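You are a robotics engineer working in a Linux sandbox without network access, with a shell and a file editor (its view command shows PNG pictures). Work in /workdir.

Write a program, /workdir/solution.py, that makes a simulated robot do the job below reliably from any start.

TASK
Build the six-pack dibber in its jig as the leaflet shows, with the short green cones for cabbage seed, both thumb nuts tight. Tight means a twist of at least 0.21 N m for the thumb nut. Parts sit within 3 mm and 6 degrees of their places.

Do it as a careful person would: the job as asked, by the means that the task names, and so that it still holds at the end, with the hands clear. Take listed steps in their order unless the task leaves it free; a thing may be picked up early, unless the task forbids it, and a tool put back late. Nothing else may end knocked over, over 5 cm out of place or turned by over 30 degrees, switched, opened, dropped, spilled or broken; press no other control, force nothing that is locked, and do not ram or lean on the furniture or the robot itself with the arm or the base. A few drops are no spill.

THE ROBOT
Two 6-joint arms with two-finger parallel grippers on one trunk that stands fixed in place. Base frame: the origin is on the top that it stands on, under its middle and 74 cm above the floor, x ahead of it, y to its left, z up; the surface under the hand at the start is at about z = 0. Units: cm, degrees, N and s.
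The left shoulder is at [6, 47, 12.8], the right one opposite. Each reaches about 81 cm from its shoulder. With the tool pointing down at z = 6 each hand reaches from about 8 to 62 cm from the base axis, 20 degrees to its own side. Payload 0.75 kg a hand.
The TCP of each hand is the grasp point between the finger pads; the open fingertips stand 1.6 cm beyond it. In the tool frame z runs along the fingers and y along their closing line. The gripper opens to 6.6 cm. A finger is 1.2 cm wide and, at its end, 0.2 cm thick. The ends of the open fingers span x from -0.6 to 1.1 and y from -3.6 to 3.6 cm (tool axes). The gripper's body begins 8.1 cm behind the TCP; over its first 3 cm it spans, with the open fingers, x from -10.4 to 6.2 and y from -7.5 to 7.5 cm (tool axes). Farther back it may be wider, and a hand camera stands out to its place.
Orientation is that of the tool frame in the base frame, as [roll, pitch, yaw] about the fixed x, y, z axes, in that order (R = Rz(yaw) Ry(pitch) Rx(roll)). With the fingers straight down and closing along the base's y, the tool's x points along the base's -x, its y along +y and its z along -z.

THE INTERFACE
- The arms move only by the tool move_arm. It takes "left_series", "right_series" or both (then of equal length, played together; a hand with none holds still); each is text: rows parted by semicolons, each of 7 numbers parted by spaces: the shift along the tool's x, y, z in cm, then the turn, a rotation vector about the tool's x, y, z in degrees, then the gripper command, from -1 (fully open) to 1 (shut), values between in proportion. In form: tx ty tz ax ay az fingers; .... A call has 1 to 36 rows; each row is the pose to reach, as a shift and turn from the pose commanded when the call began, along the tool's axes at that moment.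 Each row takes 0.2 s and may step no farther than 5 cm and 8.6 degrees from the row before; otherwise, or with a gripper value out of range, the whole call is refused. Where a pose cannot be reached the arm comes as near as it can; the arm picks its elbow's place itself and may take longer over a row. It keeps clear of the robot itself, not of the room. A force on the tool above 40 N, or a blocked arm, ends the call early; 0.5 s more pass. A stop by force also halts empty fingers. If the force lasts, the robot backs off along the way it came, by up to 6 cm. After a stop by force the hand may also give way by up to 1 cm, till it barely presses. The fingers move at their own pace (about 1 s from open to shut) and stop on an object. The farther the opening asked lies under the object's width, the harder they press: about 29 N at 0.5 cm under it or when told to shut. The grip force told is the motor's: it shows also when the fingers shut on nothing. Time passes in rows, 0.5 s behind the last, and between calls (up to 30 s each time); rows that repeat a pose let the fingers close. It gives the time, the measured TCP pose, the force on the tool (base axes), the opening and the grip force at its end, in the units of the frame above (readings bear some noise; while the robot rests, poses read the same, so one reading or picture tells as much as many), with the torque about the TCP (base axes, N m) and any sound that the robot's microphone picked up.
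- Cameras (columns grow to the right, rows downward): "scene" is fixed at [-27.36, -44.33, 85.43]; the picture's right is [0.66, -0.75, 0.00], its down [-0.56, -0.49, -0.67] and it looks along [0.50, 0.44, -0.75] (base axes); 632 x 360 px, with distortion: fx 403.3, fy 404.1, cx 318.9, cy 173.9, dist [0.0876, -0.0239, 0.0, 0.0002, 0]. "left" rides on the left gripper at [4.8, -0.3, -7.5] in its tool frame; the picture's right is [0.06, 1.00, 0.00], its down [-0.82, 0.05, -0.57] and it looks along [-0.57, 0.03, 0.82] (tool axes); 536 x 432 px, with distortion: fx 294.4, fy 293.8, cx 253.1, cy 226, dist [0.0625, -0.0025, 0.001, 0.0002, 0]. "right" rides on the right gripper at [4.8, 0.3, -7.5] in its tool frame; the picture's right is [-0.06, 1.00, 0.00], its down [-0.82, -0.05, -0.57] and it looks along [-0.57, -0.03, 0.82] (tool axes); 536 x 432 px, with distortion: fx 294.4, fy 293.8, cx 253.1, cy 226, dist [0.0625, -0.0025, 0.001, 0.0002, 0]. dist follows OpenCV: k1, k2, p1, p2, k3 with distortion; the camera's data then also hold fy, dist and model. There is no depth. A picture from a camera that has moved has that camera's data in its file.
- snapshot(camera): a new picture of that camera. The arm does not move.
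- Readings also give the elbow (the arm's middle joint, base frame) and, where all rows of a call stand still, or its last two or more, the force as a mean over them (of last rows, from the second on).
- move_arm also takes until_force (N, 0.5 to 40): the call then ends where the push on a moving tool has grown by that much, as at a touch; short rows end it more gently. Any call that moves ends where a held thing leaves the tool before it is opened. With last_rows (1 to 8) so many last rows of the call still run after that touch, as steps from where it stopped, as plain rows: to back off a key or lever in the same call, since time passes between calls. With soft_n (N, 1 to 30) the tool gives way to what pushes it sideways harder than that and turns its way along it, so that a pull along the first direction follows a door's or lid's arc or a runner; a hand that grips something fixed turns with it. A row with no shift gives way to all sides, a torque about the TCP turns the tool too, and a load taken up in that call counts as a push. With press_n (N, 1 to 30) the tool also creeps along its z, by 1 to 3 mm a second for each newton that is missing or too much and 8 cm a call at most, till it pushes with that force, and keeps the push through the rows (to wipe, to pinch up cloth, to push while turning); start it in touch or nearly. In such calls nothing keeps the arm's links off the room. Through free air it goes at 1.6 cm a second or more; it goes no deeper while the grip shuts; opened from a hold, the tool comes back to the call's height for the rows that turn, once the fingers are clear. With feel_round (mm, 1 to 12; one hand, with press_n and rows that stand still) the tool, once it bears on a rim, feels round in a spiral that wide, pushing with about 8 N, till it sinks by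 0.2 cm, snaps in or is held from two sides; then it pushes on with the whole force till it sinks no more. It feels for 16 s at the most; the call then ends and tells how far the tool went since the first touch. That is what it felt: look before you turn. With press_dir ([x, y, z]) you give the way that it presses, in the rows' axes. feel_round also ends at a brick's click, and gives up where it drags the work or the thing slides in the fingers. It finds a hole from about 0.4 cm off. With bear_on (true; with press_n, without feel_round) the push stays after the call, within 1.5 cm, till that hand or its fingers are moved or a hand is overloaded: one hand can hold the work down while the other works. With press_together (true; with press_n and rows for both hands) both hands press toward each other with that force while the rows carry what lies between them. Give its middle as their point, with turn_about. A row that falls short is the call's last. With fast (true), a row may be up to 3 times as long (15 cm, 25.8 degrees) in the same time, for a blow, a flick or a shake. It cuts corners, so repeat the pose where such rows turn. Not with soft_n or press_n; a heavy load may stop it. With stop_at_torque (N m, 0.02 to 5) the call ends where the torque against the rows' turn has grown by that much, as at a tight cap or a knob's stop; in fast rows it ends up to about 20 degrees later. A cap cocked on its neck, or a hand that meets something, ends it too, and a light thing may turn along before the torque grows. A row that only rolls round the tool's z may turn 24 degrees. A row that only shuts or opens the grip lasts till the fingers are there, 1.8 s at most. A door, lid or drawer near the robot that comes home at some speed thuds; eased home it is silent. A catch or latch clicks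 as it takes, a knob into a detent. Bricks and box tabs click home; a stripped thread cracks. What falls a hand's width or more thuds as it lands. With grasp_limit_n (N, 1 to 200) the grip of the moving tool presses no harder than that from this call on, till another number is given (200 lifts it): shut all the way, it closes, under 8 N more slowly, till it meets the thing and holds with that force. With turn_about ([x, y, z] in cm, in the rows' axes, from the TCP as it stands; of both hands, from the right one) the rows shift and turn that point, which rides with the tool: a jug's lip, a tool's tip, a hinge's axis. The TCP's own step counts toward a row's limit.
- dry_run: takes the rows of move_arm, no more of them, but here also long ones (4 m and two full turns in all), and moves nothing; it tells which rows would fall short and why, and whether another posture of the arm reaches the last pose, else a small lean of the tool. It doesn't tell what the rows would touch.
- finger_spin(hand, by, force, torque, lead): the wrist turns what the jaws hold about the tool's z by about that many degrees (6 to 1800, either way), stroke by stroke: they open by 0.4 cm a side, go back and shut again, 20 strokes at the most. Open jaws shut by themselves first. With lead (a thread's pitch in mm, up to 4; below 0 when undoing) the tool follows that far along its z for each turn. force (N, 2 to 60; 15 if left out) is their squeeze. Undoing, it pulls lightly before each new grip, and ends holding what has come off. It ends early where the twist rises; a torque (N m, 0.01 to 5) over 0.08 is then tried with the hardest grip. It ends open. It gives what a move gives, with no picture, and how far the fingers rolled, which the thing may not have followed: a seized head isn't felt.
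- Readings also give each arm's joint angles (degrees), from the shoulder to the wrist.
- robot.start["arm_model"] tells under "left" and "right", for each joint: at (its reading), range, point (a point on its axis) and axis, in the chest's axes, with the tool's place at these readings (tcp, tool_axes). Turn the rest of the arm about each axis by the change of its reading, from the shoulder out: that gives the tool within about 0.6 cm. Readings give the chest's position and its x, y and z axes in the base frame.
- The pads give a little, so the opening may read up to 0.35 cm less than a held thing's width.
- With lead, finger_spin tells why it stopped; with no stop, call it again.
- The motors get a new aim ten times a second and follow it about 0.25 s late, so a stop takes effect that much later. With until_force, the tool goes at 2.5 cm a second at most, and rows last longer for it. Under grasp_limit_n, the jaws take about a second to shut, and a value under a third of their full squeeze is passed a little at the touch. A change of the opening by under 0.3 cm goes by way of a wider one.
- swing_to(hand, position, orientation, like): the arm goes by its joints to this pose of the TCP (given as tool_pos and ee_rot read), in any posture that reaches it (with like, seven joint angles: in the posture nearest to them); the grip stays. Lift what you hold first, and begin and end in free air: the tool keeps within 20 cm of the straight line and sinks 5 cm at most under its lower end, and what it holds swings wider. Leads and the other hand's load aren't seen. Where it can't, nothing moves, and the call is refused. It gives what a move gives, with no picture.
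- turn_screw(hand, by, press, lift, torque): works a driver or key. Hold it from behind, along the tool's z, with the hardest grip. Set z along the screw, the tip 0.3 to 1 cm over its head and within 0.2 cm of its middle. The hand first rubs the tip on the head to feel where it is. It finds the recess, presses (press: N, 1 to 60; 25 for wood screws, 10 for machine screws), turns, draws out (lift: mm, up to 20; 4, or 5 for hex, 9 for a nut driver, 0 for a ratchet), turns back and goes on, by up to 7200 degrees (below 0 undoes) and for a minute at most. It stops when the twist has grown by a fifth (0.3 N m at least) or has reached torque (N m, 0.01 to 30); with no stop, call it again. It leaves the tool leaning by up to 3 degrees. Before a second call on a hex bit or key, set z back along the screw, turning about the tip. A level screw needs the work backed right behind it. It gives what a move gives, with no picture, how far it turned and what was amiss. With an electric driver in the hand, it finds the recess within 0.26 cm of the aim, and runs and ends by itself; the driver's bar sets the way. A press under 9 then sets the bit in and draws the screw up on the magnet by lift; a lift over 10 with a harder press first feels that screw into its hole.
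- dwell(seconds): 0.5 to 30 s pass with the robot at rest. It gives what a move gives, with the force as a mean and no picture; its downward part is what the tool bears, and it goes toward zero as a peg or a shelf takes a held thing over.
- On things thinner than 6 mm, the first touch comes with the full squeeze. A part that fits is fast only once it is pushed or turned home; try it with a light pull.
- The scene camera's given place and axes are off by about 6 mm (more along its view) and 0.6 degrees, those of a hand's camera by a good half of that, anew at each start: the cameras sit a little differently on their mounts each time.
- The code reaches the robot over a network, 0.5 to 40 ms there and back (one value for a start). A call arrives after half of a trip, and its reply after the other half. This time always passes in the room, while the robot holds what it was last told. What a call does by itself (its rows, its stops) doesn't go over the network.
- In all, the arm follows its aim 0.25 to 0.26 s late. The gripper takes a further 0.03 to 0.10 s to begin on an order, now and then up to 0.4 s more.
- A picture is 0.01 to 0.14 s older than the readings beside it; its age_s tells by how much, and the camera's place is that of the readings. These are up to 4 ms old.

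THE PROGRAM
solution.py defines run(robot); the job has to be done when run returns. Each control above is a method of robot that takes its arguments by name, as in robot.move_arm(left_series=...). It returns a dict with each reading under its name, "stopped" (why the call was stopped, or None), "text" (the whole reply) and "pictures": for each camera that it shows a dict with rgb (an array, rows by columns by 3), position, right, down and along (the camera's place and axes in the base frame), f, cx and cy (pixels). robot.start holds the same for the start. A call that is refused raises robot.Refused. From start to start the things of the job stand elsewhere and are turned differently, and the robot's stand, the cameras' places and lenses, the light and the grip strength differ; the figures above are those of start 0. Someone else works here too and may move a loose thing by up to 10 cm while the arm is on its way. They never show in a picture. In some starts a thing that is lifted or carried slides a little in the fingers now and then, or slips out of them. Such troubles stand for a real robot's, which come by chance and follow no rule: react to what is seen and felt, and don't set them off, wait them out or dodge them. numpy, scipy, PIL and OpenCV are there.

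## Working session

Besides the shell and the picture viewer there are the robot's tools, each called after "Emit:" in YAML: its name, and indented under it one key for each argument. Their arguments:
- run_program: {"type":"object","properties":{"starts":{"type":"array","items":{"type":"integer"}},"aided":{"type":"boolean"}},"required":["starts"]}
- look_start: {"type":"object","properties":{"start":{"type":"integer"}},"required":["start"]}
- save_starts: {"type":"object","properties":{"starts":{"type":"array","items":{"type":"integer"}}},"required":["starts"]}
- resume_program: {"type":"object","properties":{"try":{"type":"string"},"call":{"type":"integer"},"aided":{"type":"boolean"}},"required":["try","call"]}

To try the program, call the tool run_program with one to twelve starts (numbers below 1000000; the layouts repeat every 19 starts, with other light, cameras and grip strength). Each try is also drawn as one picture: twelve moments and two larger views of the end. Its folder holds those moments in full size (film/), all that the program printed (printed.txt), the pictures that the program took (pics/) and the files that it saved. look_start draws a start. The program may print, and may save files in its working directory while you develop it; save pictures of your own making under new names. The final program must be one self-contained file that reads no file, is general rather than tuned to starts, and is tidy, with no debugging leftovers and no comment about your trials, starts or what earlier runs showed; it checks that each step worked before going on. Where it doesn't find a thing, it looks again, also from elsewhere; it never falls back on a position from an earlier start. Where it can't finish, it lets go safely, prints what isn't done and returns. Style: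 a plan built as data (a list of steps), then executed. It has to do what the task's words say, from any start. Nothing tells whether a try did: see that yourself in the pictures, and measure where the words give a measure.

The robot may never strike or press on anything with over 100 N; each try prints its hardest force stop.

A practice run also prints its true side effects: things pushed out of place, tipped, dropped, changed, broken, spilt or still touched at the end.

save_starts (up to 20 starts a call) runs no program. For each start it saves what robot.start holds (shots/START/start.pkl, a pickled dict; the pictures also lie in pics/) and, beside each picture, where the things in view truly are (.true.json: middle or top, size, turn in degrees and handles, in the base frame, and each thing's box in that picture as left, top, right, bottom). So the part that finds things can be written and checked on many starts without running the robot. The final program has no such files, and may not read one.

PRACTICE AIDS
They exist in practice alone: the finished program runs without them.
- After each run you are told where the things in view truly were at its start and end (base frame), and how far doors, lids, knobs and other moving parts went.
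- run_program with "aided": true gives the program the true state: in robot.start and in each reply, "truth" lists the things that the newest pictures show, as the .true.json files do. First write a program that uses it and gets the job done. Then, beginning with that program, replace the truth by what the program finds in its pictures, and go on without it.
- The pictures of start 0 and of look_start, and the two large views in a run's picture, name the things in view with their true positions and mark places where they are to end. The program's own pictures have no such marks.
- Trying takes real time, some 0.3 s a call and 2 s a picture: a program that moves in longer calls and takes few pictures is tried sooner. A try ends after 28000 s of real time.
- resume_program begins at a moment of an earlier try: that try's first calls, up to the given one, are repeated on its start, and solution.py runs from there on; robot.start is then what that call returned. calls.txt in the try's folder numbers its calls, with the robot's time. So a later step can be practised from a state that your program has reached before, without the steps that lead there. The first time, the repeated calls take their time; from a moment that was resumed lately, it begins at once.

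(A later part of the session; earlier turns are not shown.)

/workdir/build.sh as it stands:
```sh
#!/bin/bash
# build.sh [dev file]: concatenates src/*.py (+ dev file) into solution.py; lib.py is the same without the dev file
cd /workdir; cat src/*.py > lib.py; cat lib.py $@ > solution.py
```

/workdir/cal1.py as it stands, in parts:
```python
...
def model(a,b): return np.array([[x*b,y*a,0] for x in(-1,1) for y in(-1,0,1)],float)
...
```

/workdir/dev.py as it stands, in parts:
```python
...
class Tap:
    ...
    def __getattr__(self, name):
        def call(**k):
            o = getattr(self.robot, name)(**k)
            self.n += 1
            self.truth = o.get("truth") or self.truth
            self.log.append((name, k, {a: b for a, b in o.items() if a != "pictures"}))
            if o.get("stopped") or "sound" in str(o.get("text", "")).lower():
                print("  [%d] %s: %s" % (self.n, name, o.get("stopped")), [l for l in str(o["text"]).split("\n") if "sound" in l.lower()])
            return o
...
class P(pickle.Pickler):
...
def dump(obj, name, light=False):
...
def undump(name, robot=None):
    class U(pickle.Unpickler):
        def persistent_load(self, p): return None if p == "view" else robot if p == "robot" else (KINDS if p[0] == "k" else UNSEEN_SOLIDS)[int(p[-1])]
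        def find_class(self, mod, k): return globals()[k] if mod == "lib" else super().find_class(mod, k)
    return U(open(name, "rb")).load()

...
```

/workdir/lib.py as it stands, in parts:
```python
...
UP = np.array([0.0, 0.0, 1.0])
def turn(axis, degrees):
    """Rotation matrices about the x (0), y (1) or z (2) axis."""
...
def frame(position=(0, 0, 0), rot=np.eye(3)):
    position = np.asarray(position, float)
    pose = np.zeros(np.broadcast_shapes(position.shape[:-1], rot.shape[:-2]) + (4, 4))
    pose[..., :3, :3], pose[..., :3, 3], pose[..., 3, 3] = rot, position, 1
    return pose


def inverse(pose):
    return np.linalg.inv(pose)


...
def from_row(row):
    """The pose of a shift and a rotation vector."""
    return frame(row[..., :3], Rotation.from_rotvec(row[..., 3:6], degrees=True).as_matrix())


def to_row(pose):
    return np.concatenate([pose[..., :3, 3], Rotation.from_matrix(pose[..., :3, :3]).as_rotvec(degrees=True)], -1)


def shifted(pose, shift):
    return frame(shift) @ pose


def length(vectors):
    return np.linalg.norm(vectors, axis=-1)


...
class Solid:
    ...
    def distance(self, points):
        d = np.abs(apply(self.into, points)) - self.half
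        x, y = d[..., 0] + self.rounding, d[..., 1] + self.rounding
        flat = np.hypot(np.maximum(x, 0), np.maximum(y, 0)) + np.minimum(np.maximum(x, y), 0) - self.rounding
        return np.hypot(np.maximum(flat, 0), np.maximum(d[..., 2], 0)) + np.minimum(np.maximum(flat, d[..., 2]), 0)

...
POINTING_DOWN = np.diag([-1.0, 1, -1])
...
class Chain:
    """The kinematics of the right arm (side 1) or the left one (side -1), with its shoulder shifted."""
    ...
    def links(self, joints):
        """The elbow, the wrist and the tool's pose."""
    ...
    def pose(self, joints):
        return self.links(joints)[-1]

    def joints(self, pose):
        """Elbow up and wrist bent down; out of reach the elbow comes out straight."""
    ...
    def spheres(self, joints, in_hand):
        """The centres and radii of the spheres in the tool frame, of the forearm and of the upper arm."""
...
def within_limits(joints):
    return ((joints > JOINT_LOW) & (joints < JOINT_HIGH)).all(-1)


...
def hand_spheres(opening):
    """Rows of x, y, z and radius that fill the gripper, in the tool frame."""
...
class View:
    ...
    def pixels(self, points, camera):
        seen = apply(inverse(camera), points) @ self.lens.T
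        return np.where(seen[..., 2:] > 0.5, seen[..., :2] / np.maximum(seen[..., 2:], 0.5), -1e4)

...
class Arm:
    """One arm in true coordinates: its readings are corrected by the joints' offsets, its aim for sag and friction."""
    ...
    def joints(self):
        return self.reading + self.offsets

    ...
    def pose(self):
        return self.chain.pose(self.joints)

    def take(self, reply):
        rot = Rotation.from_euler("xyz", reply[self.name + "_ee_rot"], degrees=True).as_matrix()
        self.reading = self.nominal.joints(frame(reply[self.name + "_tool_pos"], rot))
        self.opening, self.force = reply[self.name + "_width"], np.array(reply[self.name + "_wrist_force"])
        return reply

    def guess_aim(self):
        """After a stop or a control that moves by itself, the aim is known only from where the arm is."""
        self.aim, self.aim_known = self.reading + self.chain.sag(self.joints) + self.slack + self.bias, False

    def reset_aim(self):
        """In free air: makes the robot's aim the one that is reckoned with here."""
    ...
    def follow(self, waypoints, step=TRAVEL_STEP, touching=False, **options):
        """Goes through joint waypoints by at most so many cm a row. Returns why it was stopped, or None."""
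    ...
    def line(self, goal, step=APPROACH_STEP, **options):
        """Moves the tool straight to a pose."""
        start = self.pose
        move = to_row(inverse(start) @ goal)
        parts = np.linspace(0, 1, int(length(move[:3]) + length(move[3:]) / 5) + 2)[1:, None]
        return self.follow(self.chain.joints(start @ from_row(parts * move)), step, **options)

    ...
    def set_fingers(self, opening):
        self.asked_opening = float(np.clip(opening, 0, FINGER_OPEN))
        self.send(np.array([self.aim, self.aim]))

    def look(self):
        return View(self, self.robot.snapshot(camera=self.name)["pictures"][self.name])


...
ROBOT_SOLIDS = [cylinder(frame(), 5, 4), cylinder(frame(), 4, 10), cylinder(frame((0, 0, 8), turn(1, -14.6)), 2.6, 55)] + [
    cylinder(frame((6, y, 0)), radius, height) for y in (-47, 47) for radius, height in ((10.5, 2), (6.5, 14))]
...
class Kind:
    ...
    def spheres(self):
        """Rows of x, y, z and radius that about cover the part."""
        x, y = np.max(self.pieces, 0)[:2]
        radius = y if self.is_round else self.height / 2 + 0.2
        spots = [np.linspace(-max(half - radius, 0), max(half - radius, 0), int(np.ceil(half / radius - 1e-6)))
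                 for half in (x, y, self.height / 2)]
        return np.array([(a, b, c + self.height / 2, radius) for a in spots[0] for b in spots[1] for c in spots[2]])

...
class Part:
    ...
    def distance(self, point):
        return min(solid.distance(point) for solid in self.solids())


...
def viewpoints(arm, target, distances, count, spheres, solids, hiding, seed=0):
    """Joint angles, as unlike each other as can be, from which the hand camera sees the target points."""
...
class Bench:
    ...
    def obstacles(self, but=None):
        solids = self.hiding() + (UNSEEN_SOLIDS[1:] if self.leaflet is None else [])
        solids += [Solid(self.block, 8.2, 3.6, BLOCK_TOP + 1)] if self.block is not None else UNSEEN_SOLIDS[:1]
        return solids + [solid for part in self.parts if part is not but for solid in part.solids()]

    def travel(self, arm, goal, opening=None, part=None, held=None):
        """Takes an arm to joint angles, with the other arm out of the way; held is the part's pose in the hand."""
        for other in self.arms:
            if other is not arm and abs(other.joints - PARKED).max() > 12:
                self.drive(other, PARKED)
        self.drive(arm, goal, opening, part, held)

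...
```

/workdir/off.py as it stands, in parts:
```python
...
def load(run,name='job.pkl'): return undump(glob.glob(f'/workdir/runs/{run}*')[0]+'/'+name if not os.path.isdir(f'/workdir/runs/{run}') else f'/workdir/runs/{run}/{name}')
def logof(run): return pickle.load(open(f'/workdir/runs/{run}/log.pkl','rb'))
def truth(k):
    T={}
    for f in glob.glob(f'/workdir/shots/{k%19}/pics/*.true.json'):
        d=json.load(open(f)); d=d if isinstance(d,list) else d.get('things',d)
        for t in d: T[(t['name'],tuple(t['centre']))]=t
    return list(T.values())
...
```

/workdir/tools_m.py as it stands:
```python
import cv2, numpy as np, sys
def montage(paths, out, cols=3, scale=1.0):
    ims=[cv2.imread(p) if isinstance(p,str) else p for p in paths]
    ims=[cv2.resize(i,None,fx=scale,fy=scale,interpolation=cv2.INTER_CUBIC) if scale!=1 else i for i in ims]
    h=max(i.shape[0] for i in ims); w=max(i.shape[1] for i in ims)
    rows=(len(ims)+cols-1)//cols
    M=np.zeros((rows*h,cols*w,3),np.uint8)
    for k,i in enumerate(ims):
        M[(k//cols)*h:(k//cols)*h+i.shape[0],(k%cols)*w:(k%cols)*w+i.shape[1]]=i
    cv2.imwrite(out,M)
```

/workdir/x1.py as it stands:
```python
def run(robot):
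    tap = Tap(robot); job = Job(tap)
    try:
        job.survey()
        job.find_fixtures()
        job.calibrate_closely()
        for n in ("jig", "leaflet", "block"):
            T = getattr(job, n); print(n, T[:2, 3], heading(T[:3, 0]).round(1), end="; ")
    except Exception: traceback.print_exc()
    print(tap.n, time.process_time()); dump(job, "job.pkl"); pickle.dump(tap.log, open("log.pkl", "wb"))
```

View /workdir/v.png

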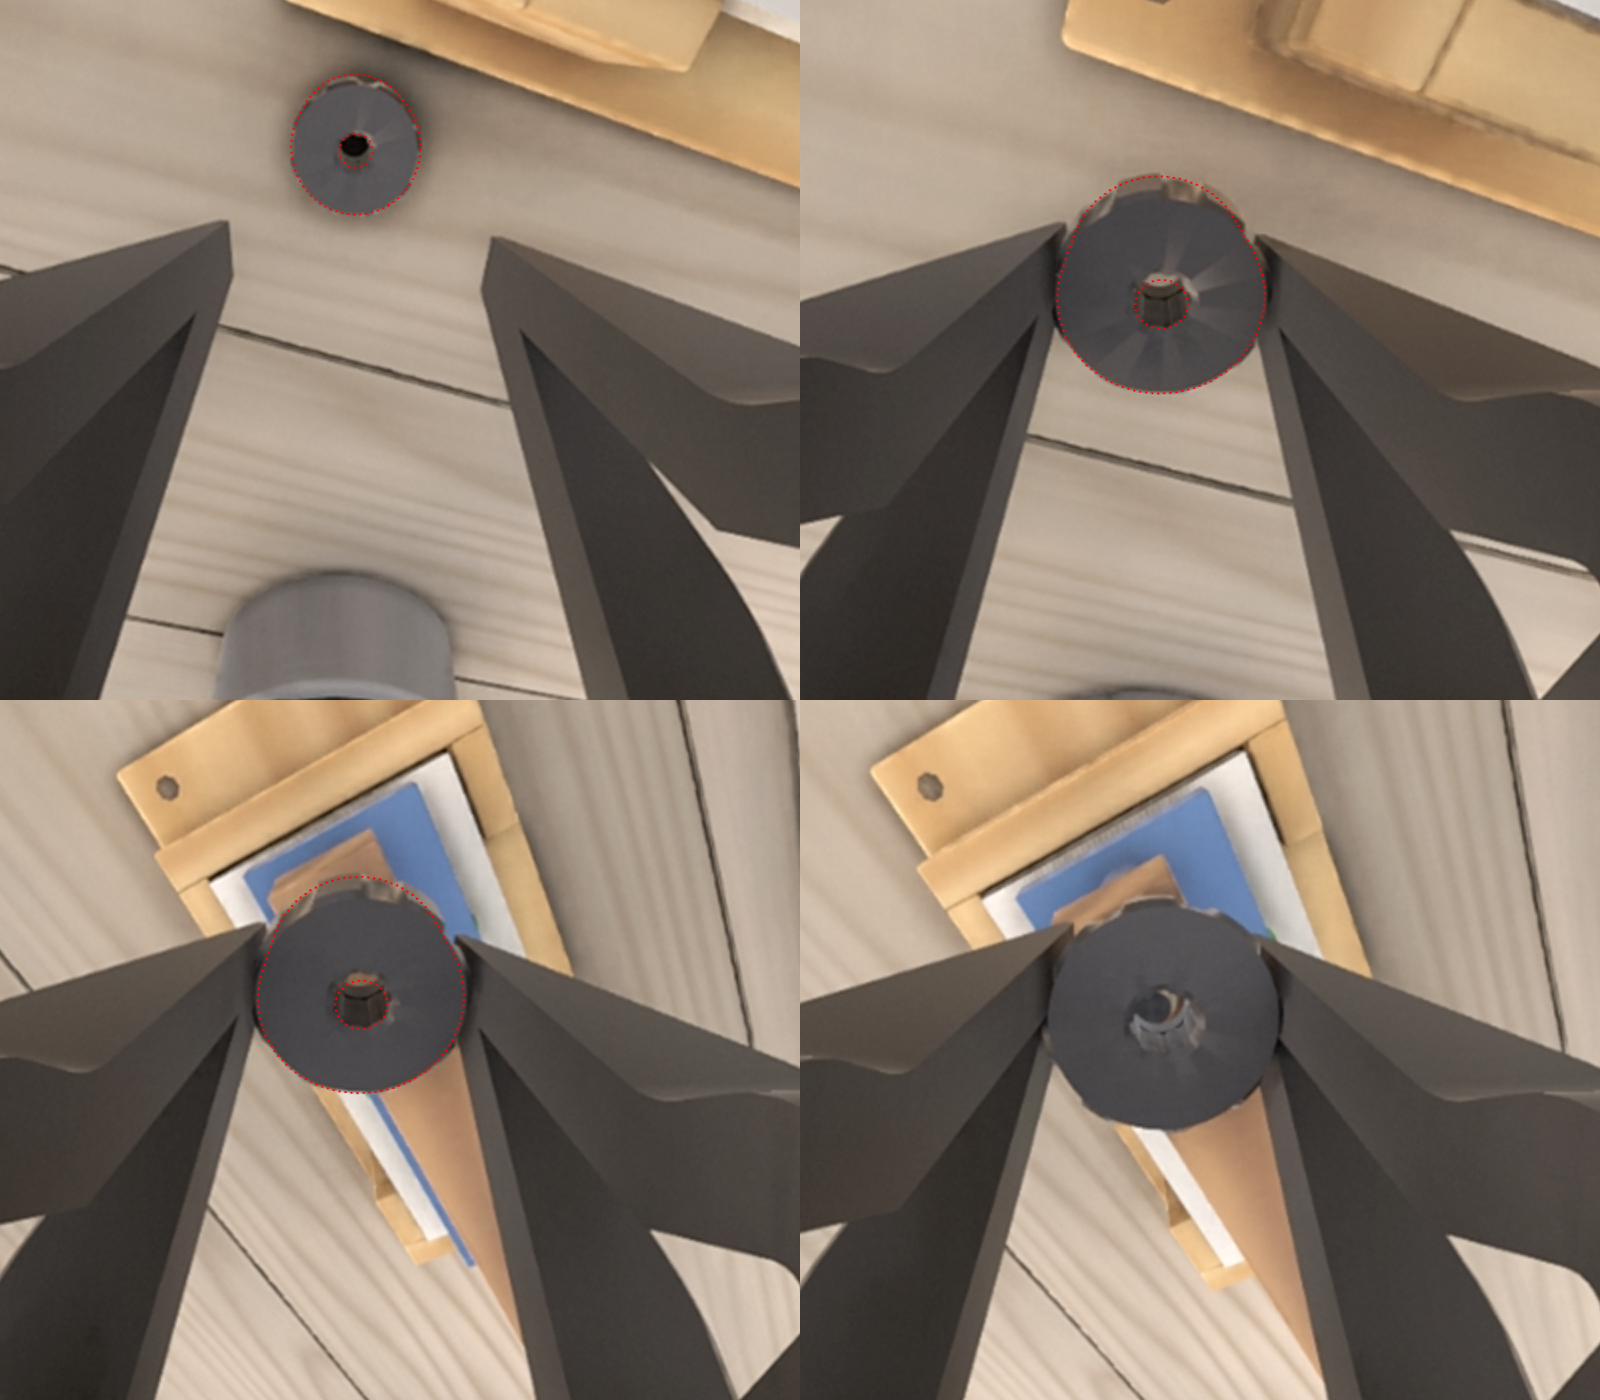

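```bash
cd /workdir && cat > x4.py <<'EOF'
def run(robot):
    tap = Tap(robot)
    try:
        b, h = undump("/workdir/runs/010_start0/nut.pkl", tap); tap.n = 346
        arm = h.arm
        for a in b.arms: a.take(robot.start); a.guess_aim()
        arm.set_fingers(3); arm.line(shifted(arm.pose, 5 * UP))
        h.part.pose = frame((41.15, -9.3, 0))
        b.views = []
        for a, target in ((b.arms[1], (41.15, -9.3, 1)), (b.arms[1], (13.5, -34.9, 1)), (b.arms[1], (30.5, -12.4, 14.5))):
            for j in viewpoints(a, np.array([target]), (13, 16), 4, hand_spheres(6.6), b.obstacles(), b.obstacles(h.part) if target[0] > 40 else []):
                b.travel(a, j, 6.6); b.views.append((target, a.look()))
        dump(b, "job.pkl")
    except Exception: traceback.print_exc(limit=-1)
EOF
./build.sh dev.py x4.py; python - <<'EOF'
import sys; sys.path.insert(0,'/workdir')
from off import *
for t in truth(0): print(t['name'],t['centre'],t.get('size'))
EOF
```

```text
short cone [36.1, 30.1, 2.0] [2.1, 2.1, 4.0]
short cone [40.2, 24.2, 2.0] [2.1, 2.1, 4.0]
short cone [33.1, 21.9, 2.0] [2.1, 2.1, 4.0]
short cone [17.5, 12.7, 2.0] [2.1, 2.1, 4.0]
short cone [12.2, 14.4, 2.0] [2.1, 2.1, 4.0]
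short cone [29.9, -19.8, 2.0] [2.1, 2.1, 4.0]
keeper plate [9.5, -20.3, 0.6] [18.0, 5.6, 1.2]
dibber handle [21.2, -30.5, 1.0] [18.0, 2.4, 2.0]
spacer [42.8, -13.6, 2.0] [2.0, 2.0, 4.0]
spacer [39.2, -8.7, 2.0] [2.0, 2.0, 4.0]
thumb nut [20.9, 5.8, 0.9] [3.2, 3.2, 1.8]
thumb nut [13.1, -34.9, 0.9] [3.2, 3.2, 1.8]
dibber plate [30.0, -5.0, 9.7] [18.0, 8.5, 10.3]
long cone [23.8, 27.3, 4.1] [2.1, 2.1, 6.2]
cone block [26.5, 25.3, 3.1] [19.0, 10.0, 6.2]
long cone [28.1, 32.4, 4.1] [2.1, 2.1, 6.2]
```

Emit:
resume_program:
  try: "011_start0"
  call: 346

```text
start 0: the program ran to its end; ended at 753 s after 34 calls; force stops 0; side effects: none; picture: runs/012_start0/film.png
truly, at the start (base frame, cm): short cone middle [36.1, 30.1, 2.0], turned -71.0 degrees; short cone middle [40.2, 24.2, 2.0], turned -161.0 degrees; short cone middle [33.1, 21.9, 2.0], turned 97.0 degrees; short cone middle [17.5, 12.7, 2.0], turned 64.0 degrees; short cone middle [12.2, 14.4, 2.0], turned -66.0 degrees; short cone middle [29.9, -19.8, 2.0], turned 128.0 degrees; keeper plate middle [9.5, -20.3, 0.6], turned -106.0 degrees; dibber handle middle [21.2, -30.5, 1.0], turned -89.0 degrees; spacer middle [42.8, -13.6, 2.0], turned -144.0 degrees; spacer middle [39.2, -8.7, 2.0], turned -163.0 degrees; thumb nut middle [20.9, 5.8, 0.9], turned -173.0 degrees; thumb nut middle [13.1, -34.9, 0.9], turned 139.0 degrees; dibber plate middle [30.0, -5.0, 9.7], turned -90.0 degrees; long cone middle [23.8, 27.3, 4.1], turned -84.0 degrees; cone block middle [26.5, 25.3, 3.1], turned -84.0 degrees; long cone middle [28.1, 32.4, 4.1], turned -84.0 degrees
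truly, at the end (base frame, cm): short cone middle [27.9, -1.1, 4.7], turned -64.0 degrees; short cone middle [27.9, -5.1, 4.7], turned -22.0 degrees; keeper plate middle [30.0, -5.2, 7.3], turned -90.0 degrees; dibber handle middle [30.0, -5.2, 12.9], turned -90.0 degrees; spacer middle [30.0, 2.3, 9.9], turned -96.0 degrees; spacer middle [30.0, -12.5, 9.9], turned -67.0 degrees; thumb nut middle [40.7, -9.3, 0.9], turned 141.0 degrees; thumb nut middle [13.1, -34.9, 0.9], turned 139.0 degrees; long cone middle [28.1, 32.4, 4.1], turned -84.0 degrees; long cone middle [23.8, 27.3, 4.1], turned -84.0 degrees; cone block middle [26.5, 25.3, 3.1], turned -84.0 degrees; dibber plate middle [30.0, -5.1, 9.7], turned -90.0 degrees
Traceback (most recent call last):
Refused: row 1 steps farther than a row can; nothing moved
```

```bash
cd /workdir && cat runs/012_start0/printed.txt | cut -c1-300; tail -36 runs/012_start0/calls.txt | tr '\n' ';'; ls runs/012_start0 runs/012_start0/pics
```

```text
Traceback (most recent call last):
Refused: row 1 steps farther than a row can; nothing moved
344 613.7 s finger_spin;345 613.7 s snapshot;346 648.6 s finger_spin;347 650.4 s move_arm;348 651.1 s move_arm;349 657.6 s swing_to;350 661.6 s move_arm;351 662.7 s move_arm;352 663.4 s swing_to;353 670.5 s move_arm;354 670.5 s snapshot;355 678.1 s move_arm;356 679.9 s move_arm;357 679.9 s snapshot;358 687.4 s move_arm;359 689.6 s move_arm;360 689.6 s snapshot;361 696.9 s move_arm;362 698.5 s move_arm;363 698.6 s snapshot;364 706.6 s move_arm;365 712.8 s move_arm;366 712.9 s snapshot;367 720.4 s move_arm;368 722.6 s move_arm;369 722.6 s snapshot;370 729.7 s move_arm;371 731.5 s move_arm;372 733.1 s move_arm;373 733.1 s snapshot;374 740.9 s move_arm;375 742.6 s move_arm;376 744.3 s move_arm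;377 745.0 s move_arm;378 745.0 s snapshot;379 753.0 s move_arm;runs/012_start0:
calls.txt
film
film.png
pics
printed.txt
solution.py

runs/012_start0/pics:
400_right.json
400_right.png
403_right.json
403_right.png
407_right.json
407_right.png
410_right.json
410_right.png
413_right.json
413_right.png
416_right.json
416_right.png
421_right.json
421_right.png
426_right.json
426_right.png
```

```bash
cd /workdir && python - <<'EOF'
s=open('dev.py').read()
s=s.replace("""            o = getattr(self.robot, name)(**k)
""","""            try: o = getattr(self.robot, name)(**k)
            except self.Refused as e:
                print("  [%d] REFUSED" % self.n, name, e, str(k)[:300]); raise
""")
open('dev.py','w').write(s)
s=open('x4.py').read()
s=s.replace("""        dump(b, "job.pkl")
    except Exception: traceback.print_exc(limit=-1)""","""    except Exception: traceback.print_exc()
    dump(b, "job.pkl"); pickle.dump(tap.log, open("log.pkl", "wb"))""")
open('x4.py','w').write(s)
EOF
./build.sh dev.py x4.py
```

```text
(no output)
```

Emit:
resume_program:
  try: "011_start0"
  call: 346

```text
start 0: the program ran to its end; ended at 757 s after 39 calls; force stops 0; side effects: none; picture: runs/013_start0/film.png
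truly, at the start (base frame, cm): short cone middle [36.1, 30.1, 2.0], turned -71.0 degrees; short cone middle [40.2, 24.2, 2.0], turned -161.0 degrees; short cone middle [33.1, 21.9, 2.0], turned 97.0 degrees; short cone middle [17.5, 12.7, 2.0], turned 64.0 degrees; short cone middle [12.2, 14.4, 2.0], turned -66.0 degrees; short cone middle [29.9, -19.8, 2.0], turned 128.0 degrees; keeper plate middle [9.5, -20.3, 0.6], turned -106.0 degrees; dibber handle middle [21.2, -30.5, 1.0], turned -89.0 degrees; spacer middle [42.8, -13.6, 2.0], turned -144.0 degrees; spacer middle [39.2, -8.7, 2.0], turned -163.0 degrees; thumb nut middle [20.9, 5.8, 0.9], turned -173.0 degrees; thumb nut middle [13.1, -34.9, 0.9], turned 139.0 degrees; dibber plate middle [30.0, -5.0, 9.7], turned -90.0 degrees; long cone middle [23.8, 27.3, 4.1], turned -84.0 degrees; cone block middle [26.5, 25.3, 3.1], turned -84.0 degrees; long cone middle [28.1, 32.4, 4.1], turned -84.0 degrees
truly, at the end (base frame, cm): short cone middle [28.0, -1.0, 4.7], turned -64.0 degrees; short cone middle [28.0, -5.1, 4.7], turned -22.0 degrees; short cone middle [32.1, -1.0, 4.7], turned -156.0 degrees; keeper plate middle [30.1, -5.2, 7.3], turned -90.0 degrees; dibber handle middle [30.1, -5.2, 12.9], turned -90.0 degrees; spacer middle [30.1, 2.3, 9.9], turned -96.0 degrees; spacer middle [30.1, -12.6, 9.9], turned -68.0 degrees; thumb nut middle [40.7, -9.3, 0.9], turned 141.0 degrees; thumb nut middle [13.1, -34.9, 0.9], turned 139.0 degrees; long cone middle [28.1, 32.4, 4.1], turned -84.0 degrees; long cone middle [23.8, 27.3, 4.1], turned -84.0 degrees; cone block middle [26.5, 25.3, 3.1], turned -84.0 degrees; dibber plate middle [30.1, -5.1, 9.7], turned -90.0 degrees; leaflet middle [56.7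, -6.5, 13.3], turned -92.0 degrees
  [384] REFUSED move_arm row 1 steps farther than a row can; nothing moved {'right_series': '-0.8828 -0.3893 0.7991 -5.7199 -6.7980 -59.1232 -1.0000;-1.5505 -0.6588 1.3240 -5.7696 -19.1441 -117.8370 -1.0000;-1.9737 -0.9276 1.6132 4.2440 -37.4076 -174.8214 -1.0000;-2.1590 -1.3093 1.7170 -18.7818 33.0106 117.1531 -1.0000;-2.1471 -1.9038 1.6925 -31.6371 24.0959 57.4347 -1.000
Traceback (most recent call last):
  File "solution.py", line 1212, in run
    b.travel(a, j, 6.6); b.views.append((target, a.look()))
    ~~~~~~~~^^^^^^^^^^^
  File "solution.py", line 995, in travel
    self.drive(arm, goal, opening, part, held)
    ~~~~~~~~~~^^^^^^^^^^^^^^^^^^^^^^^^^^^^^^^^
  File "solution.py", line 1005, in drive
    stopped = arm.follow(route(arm.chain, arm.joints, goal, spheres, self.obstacles(part)))
  File "solution.py", line 482, in follow
    stopped = self.send(part, **options)["stopped"]
              ~~~~~~~~~^^^^^^^^^^^^^^^^^
  File "solution.py", line 459, in send
    reply = self.take(self.robot.move_arm(**{self.name + "_series": series}, **options))
                      ~~~~~~~~~~~~~~~~~~~^^^^^^^^^^^^^^^^^^^^^^^^^^^^^^^^^^^^^^^^^^^^^^
  File "solution.py", line 1161, in call
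    try: o = getattr(self.robot, name)(**k)
             ~~~~~~~~~~~~~~~~~~~~~~~~~^^^^^
Refused: row 1 steps farther than a row can; nothing moved
```

```bash
cd /workdir && cat > t21.py <<'EOF'
from off import *
L=logof('013_start0')
for n,k,o in L[-12:]:
    if n=='snapshot': continue
    s=k.get('right_series','')
    print(n,len(s.split(';')),s.split(';')[-1],o['right_joint angles'],o['stopped'],[l for l in o['text'].split('\n') if not l.split(':')[0].replace(' ','_').startswith(('left','right','chest','t'))])
b=load('013_start0'); print(b.arms[1].aim,b.arms[1].reading,b.arms[1].offsets)
ims=[]
for t,v in b.views:
    u=v.pixels([t],v.camera)[0].astype(int); im=cv2.copyMakeBorder((255*(v.rgb[...,::-1]/255.)**.7).astype(np.uint8),60,60,60,60,0)[u[1]:u[1]+120,u[0]:u[0]+120]
    ims.append(cv2.resize(im,None,fx=3,fy=3,interpolation=cv2.INTER_CUBIC))
while len(ims)%4: ims.append(ims[0]*0)
cv2.imwrite('v.png',np.vstack([np.hstack(ims[i:i+4]) for i in range(0,len(ims),4)]))
EOF
python t21.py
```

```text
move_arm 1  [77.1, -19.2, 0.0, 143.6, -5.8, 78.0, -140.5] None []
move_arm 1  [77.0, -19.3, 0.0, 143.6, -5.8, 78.0, -140.5] None []
move_arm 23 1.5627 4.1122 2.8552 5.9803 51.5806 -99.1582 -1.0000 [74.7, -30.4, 0.0, 150.9, -9.6, 69.1, -174.8] None []
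move_arm 22 -0.1391 -0.6703 -0.0029 8.4292 0.4234 129.1531 -1.0000 [74.7, -31.9, 0.0, 151.7, -9.4, 68.0, -146.7] None []
move_arm 1  [74.6, -31.9, 0.0, 151.8, -9.3, 68.0, -146.9] None []
move_arm 1  [74.6, -32.0, 0.0, 151.8, -9.3, 68.0, -146.9] None []
move_arm 27 0.1954 -2.9650 -2.5753 -0.4993 -13.8411 -142.5863 -1.0000 [78.1, -30.4, 0.0, 151.0, -9.8, 69.6, -175.2] None []
move_arm 27 1.1575 -0.2802 1.6882 -27.0783 -14.0383 171.0926 -1.0000 [77.1, -26.2, 0.0, 149.6, -9.4, 70.6, -142.1] None []
move_arm 27 -3.2538 -0.3432 -0.0508 4.5597 27.7643 158.0660 -1.0000 [77.1, -26.1, 0.0, 149.5, -9.4, 70.6, -142.1] None []
move_arm 1  [77.1, -26.1, 0.0, 149.4, -9.4, 70.6, -142.1] None []
[ 25.67 -13.8  141.28  21.3   76.9  160.15] [  77.1   -26.22  149.61   -9.44   70.61 -142.1 ] [ 1.88  0.49 -0.54 -4.98 -1.38  0.88]
```

View /workdir/v.png

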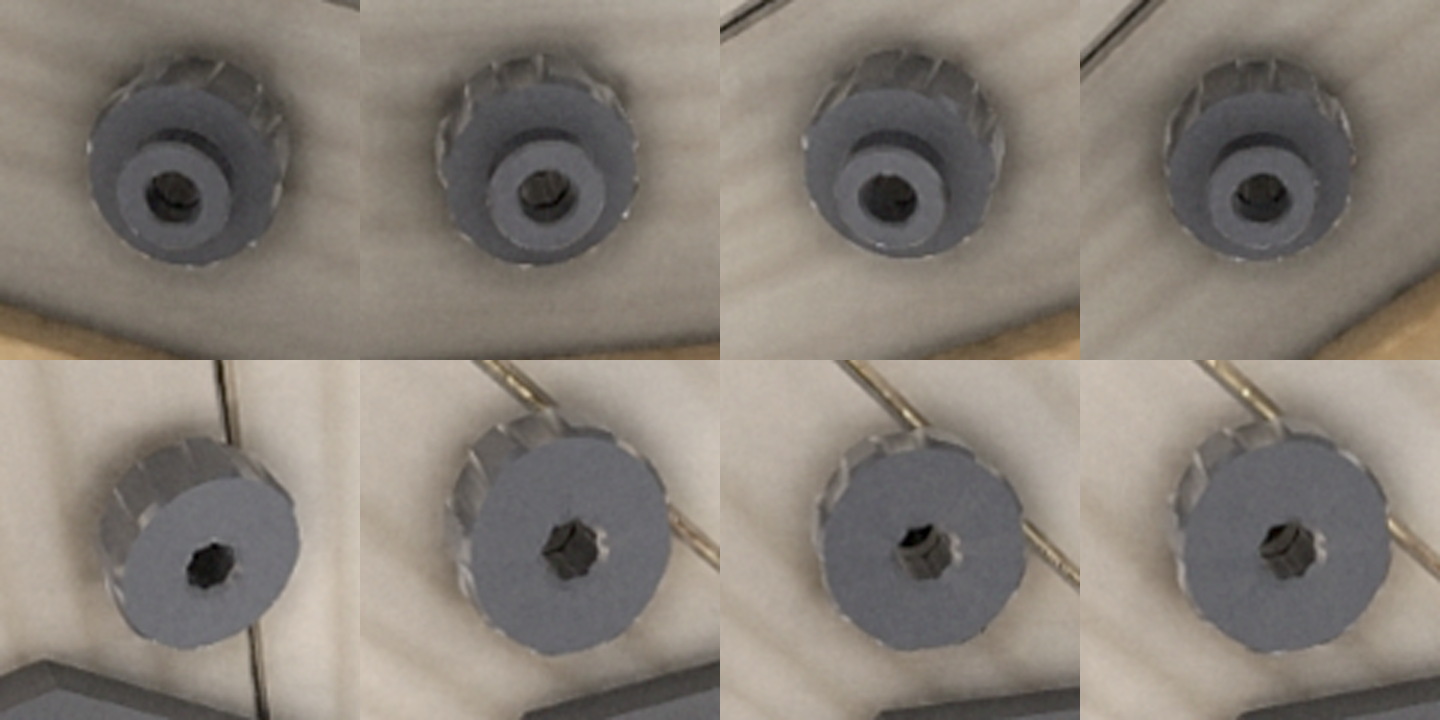

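```bash
cd /workdir && cat > t21.py <<'EOF'
from off import *
L=logof('013_start0'); b=load('013_start0'); a=b.arms[1]
aim=None
for i,(n,k,o) in enumerate(L):
    if n=='swing_to' and k['hand']=='right': aim=frame(k['position'],Rotation.from_euler('xyz',k['orientation'],degrees=True).as_matrix())
    if 'right_series' in k:
        rows=np.array([r.split() for r in k['right_series'].split(';')],float); P=aim@from_row(rows[:,:6]); aim=P[-1]
        J=a.nominal.joints(P)
        print(i,len(rows),J[0].round(),J[len(J)//2].round(),J[-1].round(),'->',np.delete(o['right_joint angles'],2),P[-1,:3,3].round(),o['t'])
EOF
python t21.py; python - <<'EOF'
import pickle
s=pickle.load(open('/workdir/shots/0/start.pkl','rb'))
print([j['range'] for j in s['arm_model']['right']['joints']] if 'joints' in s['arm_model']['right'] else s['arm_model']['right'])
EOF
```

```text
6 33 [ -1. -21.  91.   5. 111.  -6.] [ 19.   9.  78.  14.  95. -87.] [  37.   36.   65.   21.   82. -162.] -> [  37.2   36.6   65.4   20.8   82.1 -161.2] [ 42. -10.   9.] 670.4
10 6 [  39.   39.   59.   17.   88. -154.] [  44.   48.   43.    7.  101. -138.] [  45.   48.   41.    6.  102. -137.] -> [  44.7   48.9   42.1    5.8  101.6 -136.9] [42. -9.  9.] 680.6
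14 8 [  43.   43.   49.    9.   96. -134.] [  37.   31.   72.   21.   75. -125.] [  36.   28.   78.   23.   70. -123.] -> [  36.2   30.    77.5   22.9   70.6 -122.8] [ 42. -11.  10.] 691.2
17 5 [  37.   33.   70.   21.   77. -116.] [  39.   38.   60.   17.   86. -106.] [  39.   39.   58.   16.   88. -104.] -> [  39.1   39.2   59.1   15.7   87.7 -104.7] [ 42. -10.  10.] 700.5
20 27 [  39.   36.   54.   16.   93. -104.] [  66.    6.   88.    1.   99. -134.] [  91.  -17.  145.  -13.   76. -161.] -> [  90.4  -17.3  144.6  -12.5   75.7 -161.8] [ 10. -34.   7.] 714.7
24 32 [  88.  -19.  144.  -11.   76. -158.] [ 50. -22. 141.   8.  82. -99.] [ 22. -17. 144.  22.  76. -57.] -> [  77.1  -19.2  143.7   -5.8   77.9 -140.5] [ 16. -35.   8.] 725.1
28 23 [ 25. -18. 144.  21.  76. -62.] [  59.  -19.  144.    4.   77. -108.] [ 79. -20. 145.  -7.  77. -99.] -> [  74.7  -30.4  150.9   -9.6   69.1 -174.8] [ 11. -35.   8.] 735.1
29 22 [ 79. -20. 145.  -7.  77. -92.] [ 83. -21. 145.  -9.  75. -17.] [ 85. -21. 146. -10.  74.  38.] -> [  74.7  -31.9  151.7   -9.4   68.  -146.7] [ 11. -34.   7.] 736.6
33 27 [ 85. -22. 146. -10.  74.  29.] [ 79. -30. 146.  -9.  75. -80.] [  71.  -33.  145.   -6.   78. -123.] -> [  78.1  -30.4  151.    -9.8   69.6 -175.2] [ 12. -35.  11.] 746.8
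34 27 [  70.  -33.  145.   -5.   78. -117.] [ 58. -28. 144.   1.  78. -46.] [ 47. -23. 143.   8.  77.  25.] -> [  77.1  -26.2  149.6   -9.4   70.6 -142.1] [ 13. -35.   9.] 748.5
35 27 [ 46. -23. 143.   9.  77.  30.] [ 35. -18. 142.  16.  77. 101.] [ 26. -14. 141.  21.  77. 160.] -> [  77.1  -26.1  149.5   -9.4   70.6 -142.1] [ 16. -34.   8.] 749.2
{'at': [52.06, 18.12, 0.0, 59.86, 0.18, 102.91, 51.75], 'range': [[-175.0, 175.0], [-104.0, 70.0], [0.0, 0.0], [2.0, 178.0], [-175.0, 175.0], [-105.0, 126.0], [-175.0, 175.0]], 'point': [[6.0, -47.0, -4.8], [6.0, -47.0, 0.0], [6.0, -47.0, 0.0], [15.22, -35.18, 26.66], [27.24, -19.75, 30.83], [33.26, -12.03, 32.91], [33.13, -12.14, 22.43]], 'axis': [[0.0, 0.0, 1.0], [-0.7887, 0.6148, 0.0], [0.0, 0.0, 0.0], [-0.7887, 0.6148, 0.0], [0.6013, 0.7714, 0.2082], [-0.7891, 0.6143, 0.003], [-0.012, -0.0105, -0.9999]], 'slides': [False, False, False, False, False, False, False], 'tcp': [33.03, -12.24, 12.94], 'tool_axes': [[-0.9999, -0.0053, 0.0112], [-0.0055, 0.9999, -0.0104], [-0.0112, -0.0105, -0.9999]]}
```

```bash
cd /workdir && cat > t21.py <<'EOF'
from off import *
L=logof('013_start0')
for i in (24,28,29,33,34,35):
    print(i,[l for l in L[i][2]['text'].split('\n') if not l.startswith(('left_','right_','chest'))],[k for k in L[i][2] if not k.startswith(('left_','right_','chest'))], L[i][2]['right_wrist_force'])
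EOF
python t21.py
```

```text
24 ['t: 725.1', "right hand out of reach, approached as far as the arm can: row 7 (row 7: the arm would meet the robot's body; short by 0.3 cm and 8.0 degrees)", "right joints allow a turn about the tool's z of: [0.0, -30.0]"] ['stopped', 'text', 't', 'right hand out of reach, approached as far as the arm can', "right joints allow a turn about the tool's z of"] [-0.2, 2.1, -5.0]
28 ['t: 735.1', 'right hand out of reach, approached as far as the arm can: row 5 (row 5: joint 6 at its end (1 is at the shoulder); short by 0.3 cm and 3.0 degrees)', "right joints allow a turn about the tool's z of: [30.0, 0.0]"] ['stopped', 'text', 't', 'right hand out of reach, approached as far as the arm can', "right joints allow a turn about the tool's z of"] [1.3, 6.3, 1.5]
29 ['t: 736.6', "right hand out of reach, approached as far as the arm can: row 5 (row 5: the arm would meet the robot's body; short by 0.0 cm and 4.0 degrees)", "right joints allow a turn about the tool's z of: [0.0, -20.0]"] ['stopped', 'text', 't', 'right hand out of reach, approached as far as the arm can', "right joints allow a turn about the tool's z of"] [-0.1, 3.7, 0.7]
33 ['t: 746.8', 'right hand out of reach, approached as far as the arm can: row 5 (row 5: joint 6 at its end (1 is at the shoulder); short by 0.1 cm and 7.0 degrees)', "right joints allow a turn about the tool's z of: [30.0, 0.0]"] ['stopped', 'text', 't', 'right hand out of reach, approached as far as the arm can', "right joints allow a turn about the tool's z of"] [-1.8, -3.7, -2.6]
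34 ['t: 748.5', "right hand out of reach, approached as far as the arm can: row 6 (row 6: the arm would meet the robot's body; short by 0.1 cm and 4.0 degrees)", "right joints allow a turn about the tool's z of: [0.0, -30.0]"] ['stopped', 'text', 't', 'right hand out of reach, approached as far as the arm can', "right joints allow a turn about the tool's z of"] [-0.3, -4.1, -1.8]
35 ['t: 749.2', "right hand out of reach, approached as far as the arm can: row 1 (row 1: the arm would meet the robot's body; short by 0.1 cm and 6.0 degrees)", "right joints allow a turn about the tool's z of: [0.0, -30.0]"] ['stopped', 'text', 't', 'right hand out of reach, approached as far as the arm can', "right joints allow a turn about the tool's z of"] [0.0, -3.4, -1.7]
```

```bash
cd /workdir && cat > t21.py <<'EOF'
from off import *
c=Chain(1)
for q in ([77.1,-19.2,143.7,-5.8,77.9,-140.5],[74.7,-31.9,151.7,-9.4,68,-146.7],[77.1,-26.2,149.6,-9.4,70.6,-142.1],[90.4,-17.3,144.6,-12.5,75.7,-161.8],[78.1,-30.4,151,-9.8,69.6,-175.2]):
    q=np.array(q); S=hand_spheres(6.6); C,R=c.spheres(q,S); n=len(S)
    e,w,t=c.links(q)
    d=np.array([s.distance(C[:n])-R[:n] for s in ROBOT_SOLIDS]); i=np.unravel_index(d.argmin(),d.shape)
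    u=np.linspace(c.shoulder,e,30); du=length(C[:n,None]-u).min(1)-R[:n]
    u=np.linspace(w,e,30); df=length(C[:n,None]-u).min(1)-R[:n]; df[-4:]=99
    print(d.min().round(1),i[0],S[i[1]],C[i[1]],'upper',du.min().round(1),S[du.argmin()],'fore',df.min().round(1),S[df.argmin()])
EOF
python t21.py
cat > x5.py <<'EOF'
def run(robot):
    tap = Tap(robot)
    a = Arm(tap, "right"); rng = np.random.default_rng(1)
    def dry(J):
        rows = to_row(inverse(a.nominal.pose(a.aim)) @ a.nominal.pose(J))
        return robot.dry_run(right_series=";".join(" ".join(f"{v:.3f}" for v in (*r, -1)) for r in rows))
    a.reset_aim()
    g = np.array([90.4,-17.3,144.6,-12.5,75.7,-161.8]); g2 = np.array([22,-17,144,22,76,-57.])
    r = dry(np.r_[np.linspace(a.aim, g, 12)[1:], np.linspace(g, g2, 25)[1:]]); print(r)
    r = dry(np.array([g])); print(r)
    r = dry(np.array([[70,-19.2,143.7,-5.8,77.9,-130.5]])); print(r)
    r = dry(np.array([a.aim])); print(r)
EOF
./build.sh dev.py x5.py
```

```text
4.2 4 [-1.42  5.05 -5.2   1.35] [ 12.9  -37.17  14.4 ] upper 8.9 [-10.2   1.4 -11.    1.7] fore 6.6 [ -3.8   0.  -12.    2.2]
2.3 4 [-10.2  -1.4 -11.    1.7] [  2.88 -40.03  17.86] upper 5.0 [-10.2   1.4 -11.    1.7] fore 6.6 [ -3.8   0.  -12.    2.2]
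3.0 4 [-10.2   1.4 -11.    1.7] [  4.19 -40.44  18.72] upper 6.3 [-10.2   1.4 -11.    1.7] fore 6.6 [ -3.8   0.  -12.    2.2]
3.6 3 [-0.19 -3.44  1.45  0.14] [  7.11 -34.01   4.79] upper 6.9 [-10.2   1.4 -11.    1.7] fore 6.5 [ -3.8   0.  -12.    2.2]
3.1 4 [ -7.4  -1.4 -11.    1.7] [  7.32 -40.13  18.73] upper 4.4 [-10.2  -1.4 -11.    1.7] fore 6.6 [ -3.8   0.  -12.    2.2]
```

Emit:
run_program:
  starts: [0]

```text
start 0: the program ran to its end; ended at 1 s after 5 calls; force stops 0; side effects: none; picture: runs/014_start0/film.png
truly, at the start (base frame, cm): short cone middle [36.1, 30.1, 2.0], turned -71.0 degrees; short cone middle [40.2, 24.2, 2.0], turned -161.0 degrees; short cone middle [33.1, 21.9, 2.0], turned 97.0 degrees; short cone middle [17.5, 12.7, 2.0], turned 64.0 degrees; short cone middle [12.2, 14.4, 2.0], turned -66.0 degrees; short cone middle [29.9, -19.8, 2.0], turned 128.0 degrees; keeper plate middle [9.5, -20.3, 0.6], turned -106.0 degrees; dibber handle middle [21.2, -30.5, 1.0], turned -89.0 degrees; spacer middle [42.8, -13.6, 2.0], turned -144.0 degrees; spacer middle [39.2, -8.7, 2.0], turned -163.0 degrees; thumb nut middle [20.9, 5.8, 0.9], turned -173.0 degrees; thumb nut middle [13.1, -34.9, 0.9], turned 139.0 degrees; dibber plate middle [30.0, -5.0, 9.7], turned -90.0 degrees; long cone middle [23.8, 27.3, 4.1], turned -84.0 degrees; cone block middle [26.5, 25.3, 3.1], turned -84.0 degrees; long cone middle [28.1, 32.4, 4.1], turned -84.0 degrees
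truly, at the end (base frame, cm): short cone middle [36.1, 30.1, 2.0], turned -71.0 degrees; short cone middle [40.2, 24.2, 2.0], turned -161.0 degrees; short cone middle [33.1, 21.9, 2.0], turned 97.0 degrees; short cone middle [17.5, 12.7, 2.0], turned 64.0 degrees; short cone middle [12.2, 14.4, 2.0], turned -66.0 degrees; short cone middle [29.9, -19.8, 2.0], turned 128.0 degrees; keeper plate middle [9.5, -20.3, 0.6], turned -106.0 degrees; dibber handle middle [21.2, -30.5, 1.0], turned -89.0 degrees; spacer middle [42.8, -13.6, 2.0], turned -144.0 degrees; spacer middle [39.2, -8.7, 2.0], turned -163.0 degrees; thumb nut middle [20.9, 5.8, 0.9], turned -173.0 degrees; thumb nut middle [13.1, -34.9, 0.9], turned 139.0 degrees; dibber plate middle [30.0, -5.0, 9.7], turned -90.0 degrees; long cone middle [23.8, 27.3, 4.1], turned -84.0 degrees; cone block middle [26.5, 25.3, 3.1], turned -84.0 degrees; long cone middle [28.1, 32.4, 4.1], turned -84.0 degrees
{'stopped': None, 'text': 'right hand would fall short: row 8, 9, 10, 11, 12, 13, 14, 15, 16, 17, 18, 19, 20, 21, 22, 23, 24, 25, 26, 27, 28, 29, 30, 31, 32, 33, 34, 35 (row 8: joint 6 at its end (1 is at the shoulder); short by 1.0 cm and 85.0 degrees; another posture of the arm reaches the last pose)', 'right hand would fall short': 'row 8, 9, 10, 11, 12, 13, 14, 15, 16, 17, 18, 19, 20, 21, 22, 23, 24, 25, 26, 27, 28, 29, 30, 31, 32, 33, 34, 35 (row 8: joint 6 at its end (1 is at the shoulder); short by 1.0 cm and 85.0 degrees; another posture of the arm reaches the last pose)', 'pictures': {}}
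{'stopped': None, 'text': 'right hand would fall short: row 1 (row 1: joint 6 at its end (1 is at the shoulder); short by 5.5 cm and 15.0 degrees; another posture of the arm reaches the last pose)', 'right hand would fall short': 'row 1 (row 1: joint 6 at its end (1 is at the shoulder); short by 5.5 cm and 15.0 degrees; another posture of the arm reaches the last pose)', 'pictures': {}}
{'stopped': None, 'text': 'right hand would fall short: row 1 (row 1: joint 6 at its end (1 is at the shoulder); short by 11.7 cm and 51.0 degrees; no clear posture reaches the last pose from here; it does with the tool turned by [-11.0, -26.0, 11.0] degrees about the base axes)', 'right hand would fall short': 'row 1 (row 1: joint 6 at its end (1 is at the shoulder); short by 11.7 cm and 51.0 degrees; no clear posture reaches the last pose from here; it does with the tool turned by [-11.0, -26.0, 11.0] degrees about the base axes)', 'pictures': {}}
{'stopped': None, 'text': 'every row is in reach', 'every row is in reach': '', 'pictures': {}}
```

```bash
cd /workdir && cat > x5.py <<'EOF'
import re
def run(robot):
    tap = Tap(robot)
    a = Arm(tap, "right"); rng = np.random.default_rng(1); out = []; S = hand_spheres(6.6)
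    def dry(J):
        rows = to_row(inverse(a.nominal.pose(a.aim)) @ a.nominal.pose(J))
        return robot.dry_run(right_series=";".join(" ".join(f"{v:.3f}" for v in (*r, -1)) for r in rows))["text"]
    def gap(J):
        C, R = a.chain.spheres(J, S); return (np.min([s.distance(C) for s in ROBOT_SOLIDS], 0) - R)[..., :-1].min(-1)
    a.reset_aim(); a.line(shifted(a.pose, (-5, 0, 10)), 3)
    for where, centre, stage in (("base", (6, -47), [45, -25, 115, 0, 95, 0]), ("post", (0, 0), [65, -10, 85, 0, 105, 0])):
        for q6 in (-120, -40, 40, 120):
            st = np.array(stage, float); st[5] = q6; a.follow([st]); k = 0
            while k < 75:
                ang = rng.uniform(-10, 120) if where == "base" else rng.uniform(-170, 30); r = rng.uniform(6, 20) if where == "base" else rng.uniform(3, 16)
                T = frame((centre[0] + r * np.cos(np.radians(ang)), centre[1] + r * np.sin(np.radians(ang)), rng.uniform(2, 20)), turn(2, rng.uniform(0, 360)) @ turn(1, 45 * rng.random() ** 1.5) @ turn(2, rng.uniform(0, 360)) @ POINTING_DOWN)
                g = a.nominal.joints(T)
                if not within_limits(g) or abs(g[5] - q6) > 50 or abs(g[3]) > 60: continue
                P = np.linspace(a.aim, g, 200); d = gap(P)
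                if d.min() > 0: continue
                i0, i1 = max(np.argmax(d < 9), 1), np.argmax(d < 0)
                J = np.r_[np.linspace(a.aim, P[i0], 6)[1:], np.linspace(P[i0], P[i1], 32)[1:]]
                out.append((where, J, dry(J))); k += 1
    pickle.dump(out, open("guard.pkl", "wb"))
EOF
./build.sh dev.py x5.py
```

```text
(no output)
```

Emit:
run_program:
  starts: [0]

```text
start 0: the program ran to its end; ended at 56 s after 611 calls; force stops 0; side effects: none; picture: runs/015_start0/film.png
truly, at the start (base frame, cm): short cone middle [36.1, 30.1, 2.0], turned -71.0 degrees; short cone middle [40.2, 24.2, 2.0], turned -161.0 degrees; short cone middle [33.1, 21.9, 2.0], turned 97.0 degrees; short cone middle [17.5, 12.7, 2.0], turned 64.0 degrees; short cone middle [12.2, 14.4, 2.0], turned -66.0 degrees; short cone middle [29.9, -19.8, 2.0], turned 128.0 degrees; keeper plate middle [9.5, -20.3, 0.6], turned -106.0 degrees; dibber handle middle [21.2, -30.5, 1.0], turned -89.0 degrees; spacer middle [42.8, -13.6, 2.0], turned -144.0 degrees; spacer middle [39.2, -8.7, 2.0], turned -163.0 degrees; thumb nut middle [20.9, 5.8, 0.9], turned -173.0 degrees; thumb nut middle [13.1, -34.9, 0.9], turned 139.0 degrees; dibber plate middle [30.0, -5.0, 9.7], turned -90.0 degrees; long cone middle [23.8, 27.3, 4.1], turned -84.0 degrees; cone block middle [26.5, 25.3, 3.1], turned -84.0 degrees; long cone middle [28.1, 32.4, 4.1], turned -84.0 degrees
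truly, at the end (base frame, cm): short cone middle [36.1, 30.1, 2.0], turned -71.0 degrees; short cone middle [40.2, 24.2, 2.0], turned -161.0 degrees; short cone middle [33.1, 21.9, 2.0], turned 97.0 degrees; short cone middle [17.5, 12.7, 2.0], turned 64.0 degrees; short cone middle [12.2, 14.4, 2.0], turned -66.0 degrees; short cone middle [29.9, -19.8, 2.0], turned 128.0 degrees; keeper plate middle [9.5, -20.3, 0.6], turned -106.0 degrees; dibber handle middle [21.2, -30.5, 1.0], turned -89.0 degrees; spacer middle [42.8, -13.6, 2.0], turned -144.0 degrees; spacer middle [39.2, -8.7, 2.0], turned -163.0 degrees; thumb nut middle [20.9, 5.8, 0.9], turned -173.0 degrees; thumb nut middle [13.1, -34.9, 0.9], turned 139.0 degrees; long cone middle [23.8, 27.3, 4.1], turned -84.0 degrees; cone block middle [26.5, 25.3, 3.1], turned -84.0 degrees; dibber plate middle [30.0, -5.0, 9.7], turned -90.0 degrees; long cone middle [28.1, 32.4, 4.1], turned -84.0 degrees
```

```bash
cd /workdir
cat > t22.py <<'EOF'
from off import *
import re, collections
G=pickle.load(open('runs/015_start0/guard.pkl','rb')); c=Chain(1); S=hand_spheres(6.6)
print(collections.Counter((w,re.sub(r'[\d.]+','',t.split('(row')[-1].split(';')[0])) for w,J,t in G))
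B={'base':[],'post':[]}
for w,J,t in G:
    m=re.search(r'\(row (\d+): the arm would meet',t)
    if m and int(m[1])>6: k=int(m[1])-1; B[w].append((J[k]+J[k-1])/2)
    elif m: print('early',w,m[1])
for w in B:
    J=np.array(B[w]); C,R=c.spheres(J,S); d=np.array([s.distance(C)-R for s in ROBOT_SOLIDS])[...,:-1]
    dm=d.min((0,2)); print(w,len(J),np.percentile(dm,[0,5,25,50,75,95,100]))
    si=d.min(2).argmin(0); pi=d.min(0).argmin(1)
    Z=np.r_[S[:,2],np.arange(8)-100.]; X=np.r_[S[:,0],np.zeros(8)]
    grp=collections.defaultdict(list)
    for a,b,e in zip(si,pi,dm): grp[a,Z[b],'mount' if X[b]<-3 else 'cam' if X[b]>3 else ''].append(e)
    for k in sorted(grp): print('  ',k,len(grp[k]),np.percentile(grp[k],[0,50,100]))
pickle.dump(B,open('guardB.pkl','wb'))
EOF
python t22.py
```

```text
Counter({('post', 'every row is in reach'): 294, ('base', 'every row is in reach'): 165, ('base', " : the arm would meet the robot's body"): 135, ('post', " : the arm would meet the robot's body"): 6})
base 135 [0.03 0.06 0.38 1.45 2.38 3.59 4.62]
   (np.int64(3), np.float64(1.45), '') 5 [0.48 2.92 3.64]
   (np.int64(4), np.float64(-11.0), 'mount') 9 [0.04 1.37 2.48]
   (np.int64(4), np.float64(-9.5), '') 8 [0.42 1.64 3.15]
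   (np.int64(4), np.float64(-8.3), 'cam') 9 [0.37 2.02 4.62]
   (np.int64(4), np.float64(-6.8), '') 2 [1.61 1.64 1.68]
   (np.int64(4), np.float64(-5.2), '') 48 [0.05 1.79 3.69]
   (np.int64(4), np.float64(-3.9), '') 27 [0.03 0.58 3.92]
   (np.int64(4), np.float64(-2.6), '') 13 [0.05 1.59 4.36]
   (np.int64(4), np.float64(-1.5), '') 3 [0.82 2.92 4.62]
   (np.int64(4), np.float64(-0.6), '') 1 [0.13 0.13 0.13]
   (np.int64(4), np.float64(1.45), '') 10 [0.07 1.27 3.59]
post 6 [0.01 0.01 0.03 0.2  0.5  0.56 0.56]
   (np.int64(0), np.float64(1.45), '') 2 [0.35 0.45 0.55]
   (np.int64(1), np.float64(-2.6), '') 2 [0.01 0.29 0.56]
   (np.int64(2), np.float64(-2.6), '') 1 [0.02 0.02 0.02]
   (np.int64(2), np.float64(0.65), '') 1 [0.06 0.06 0.06]
```

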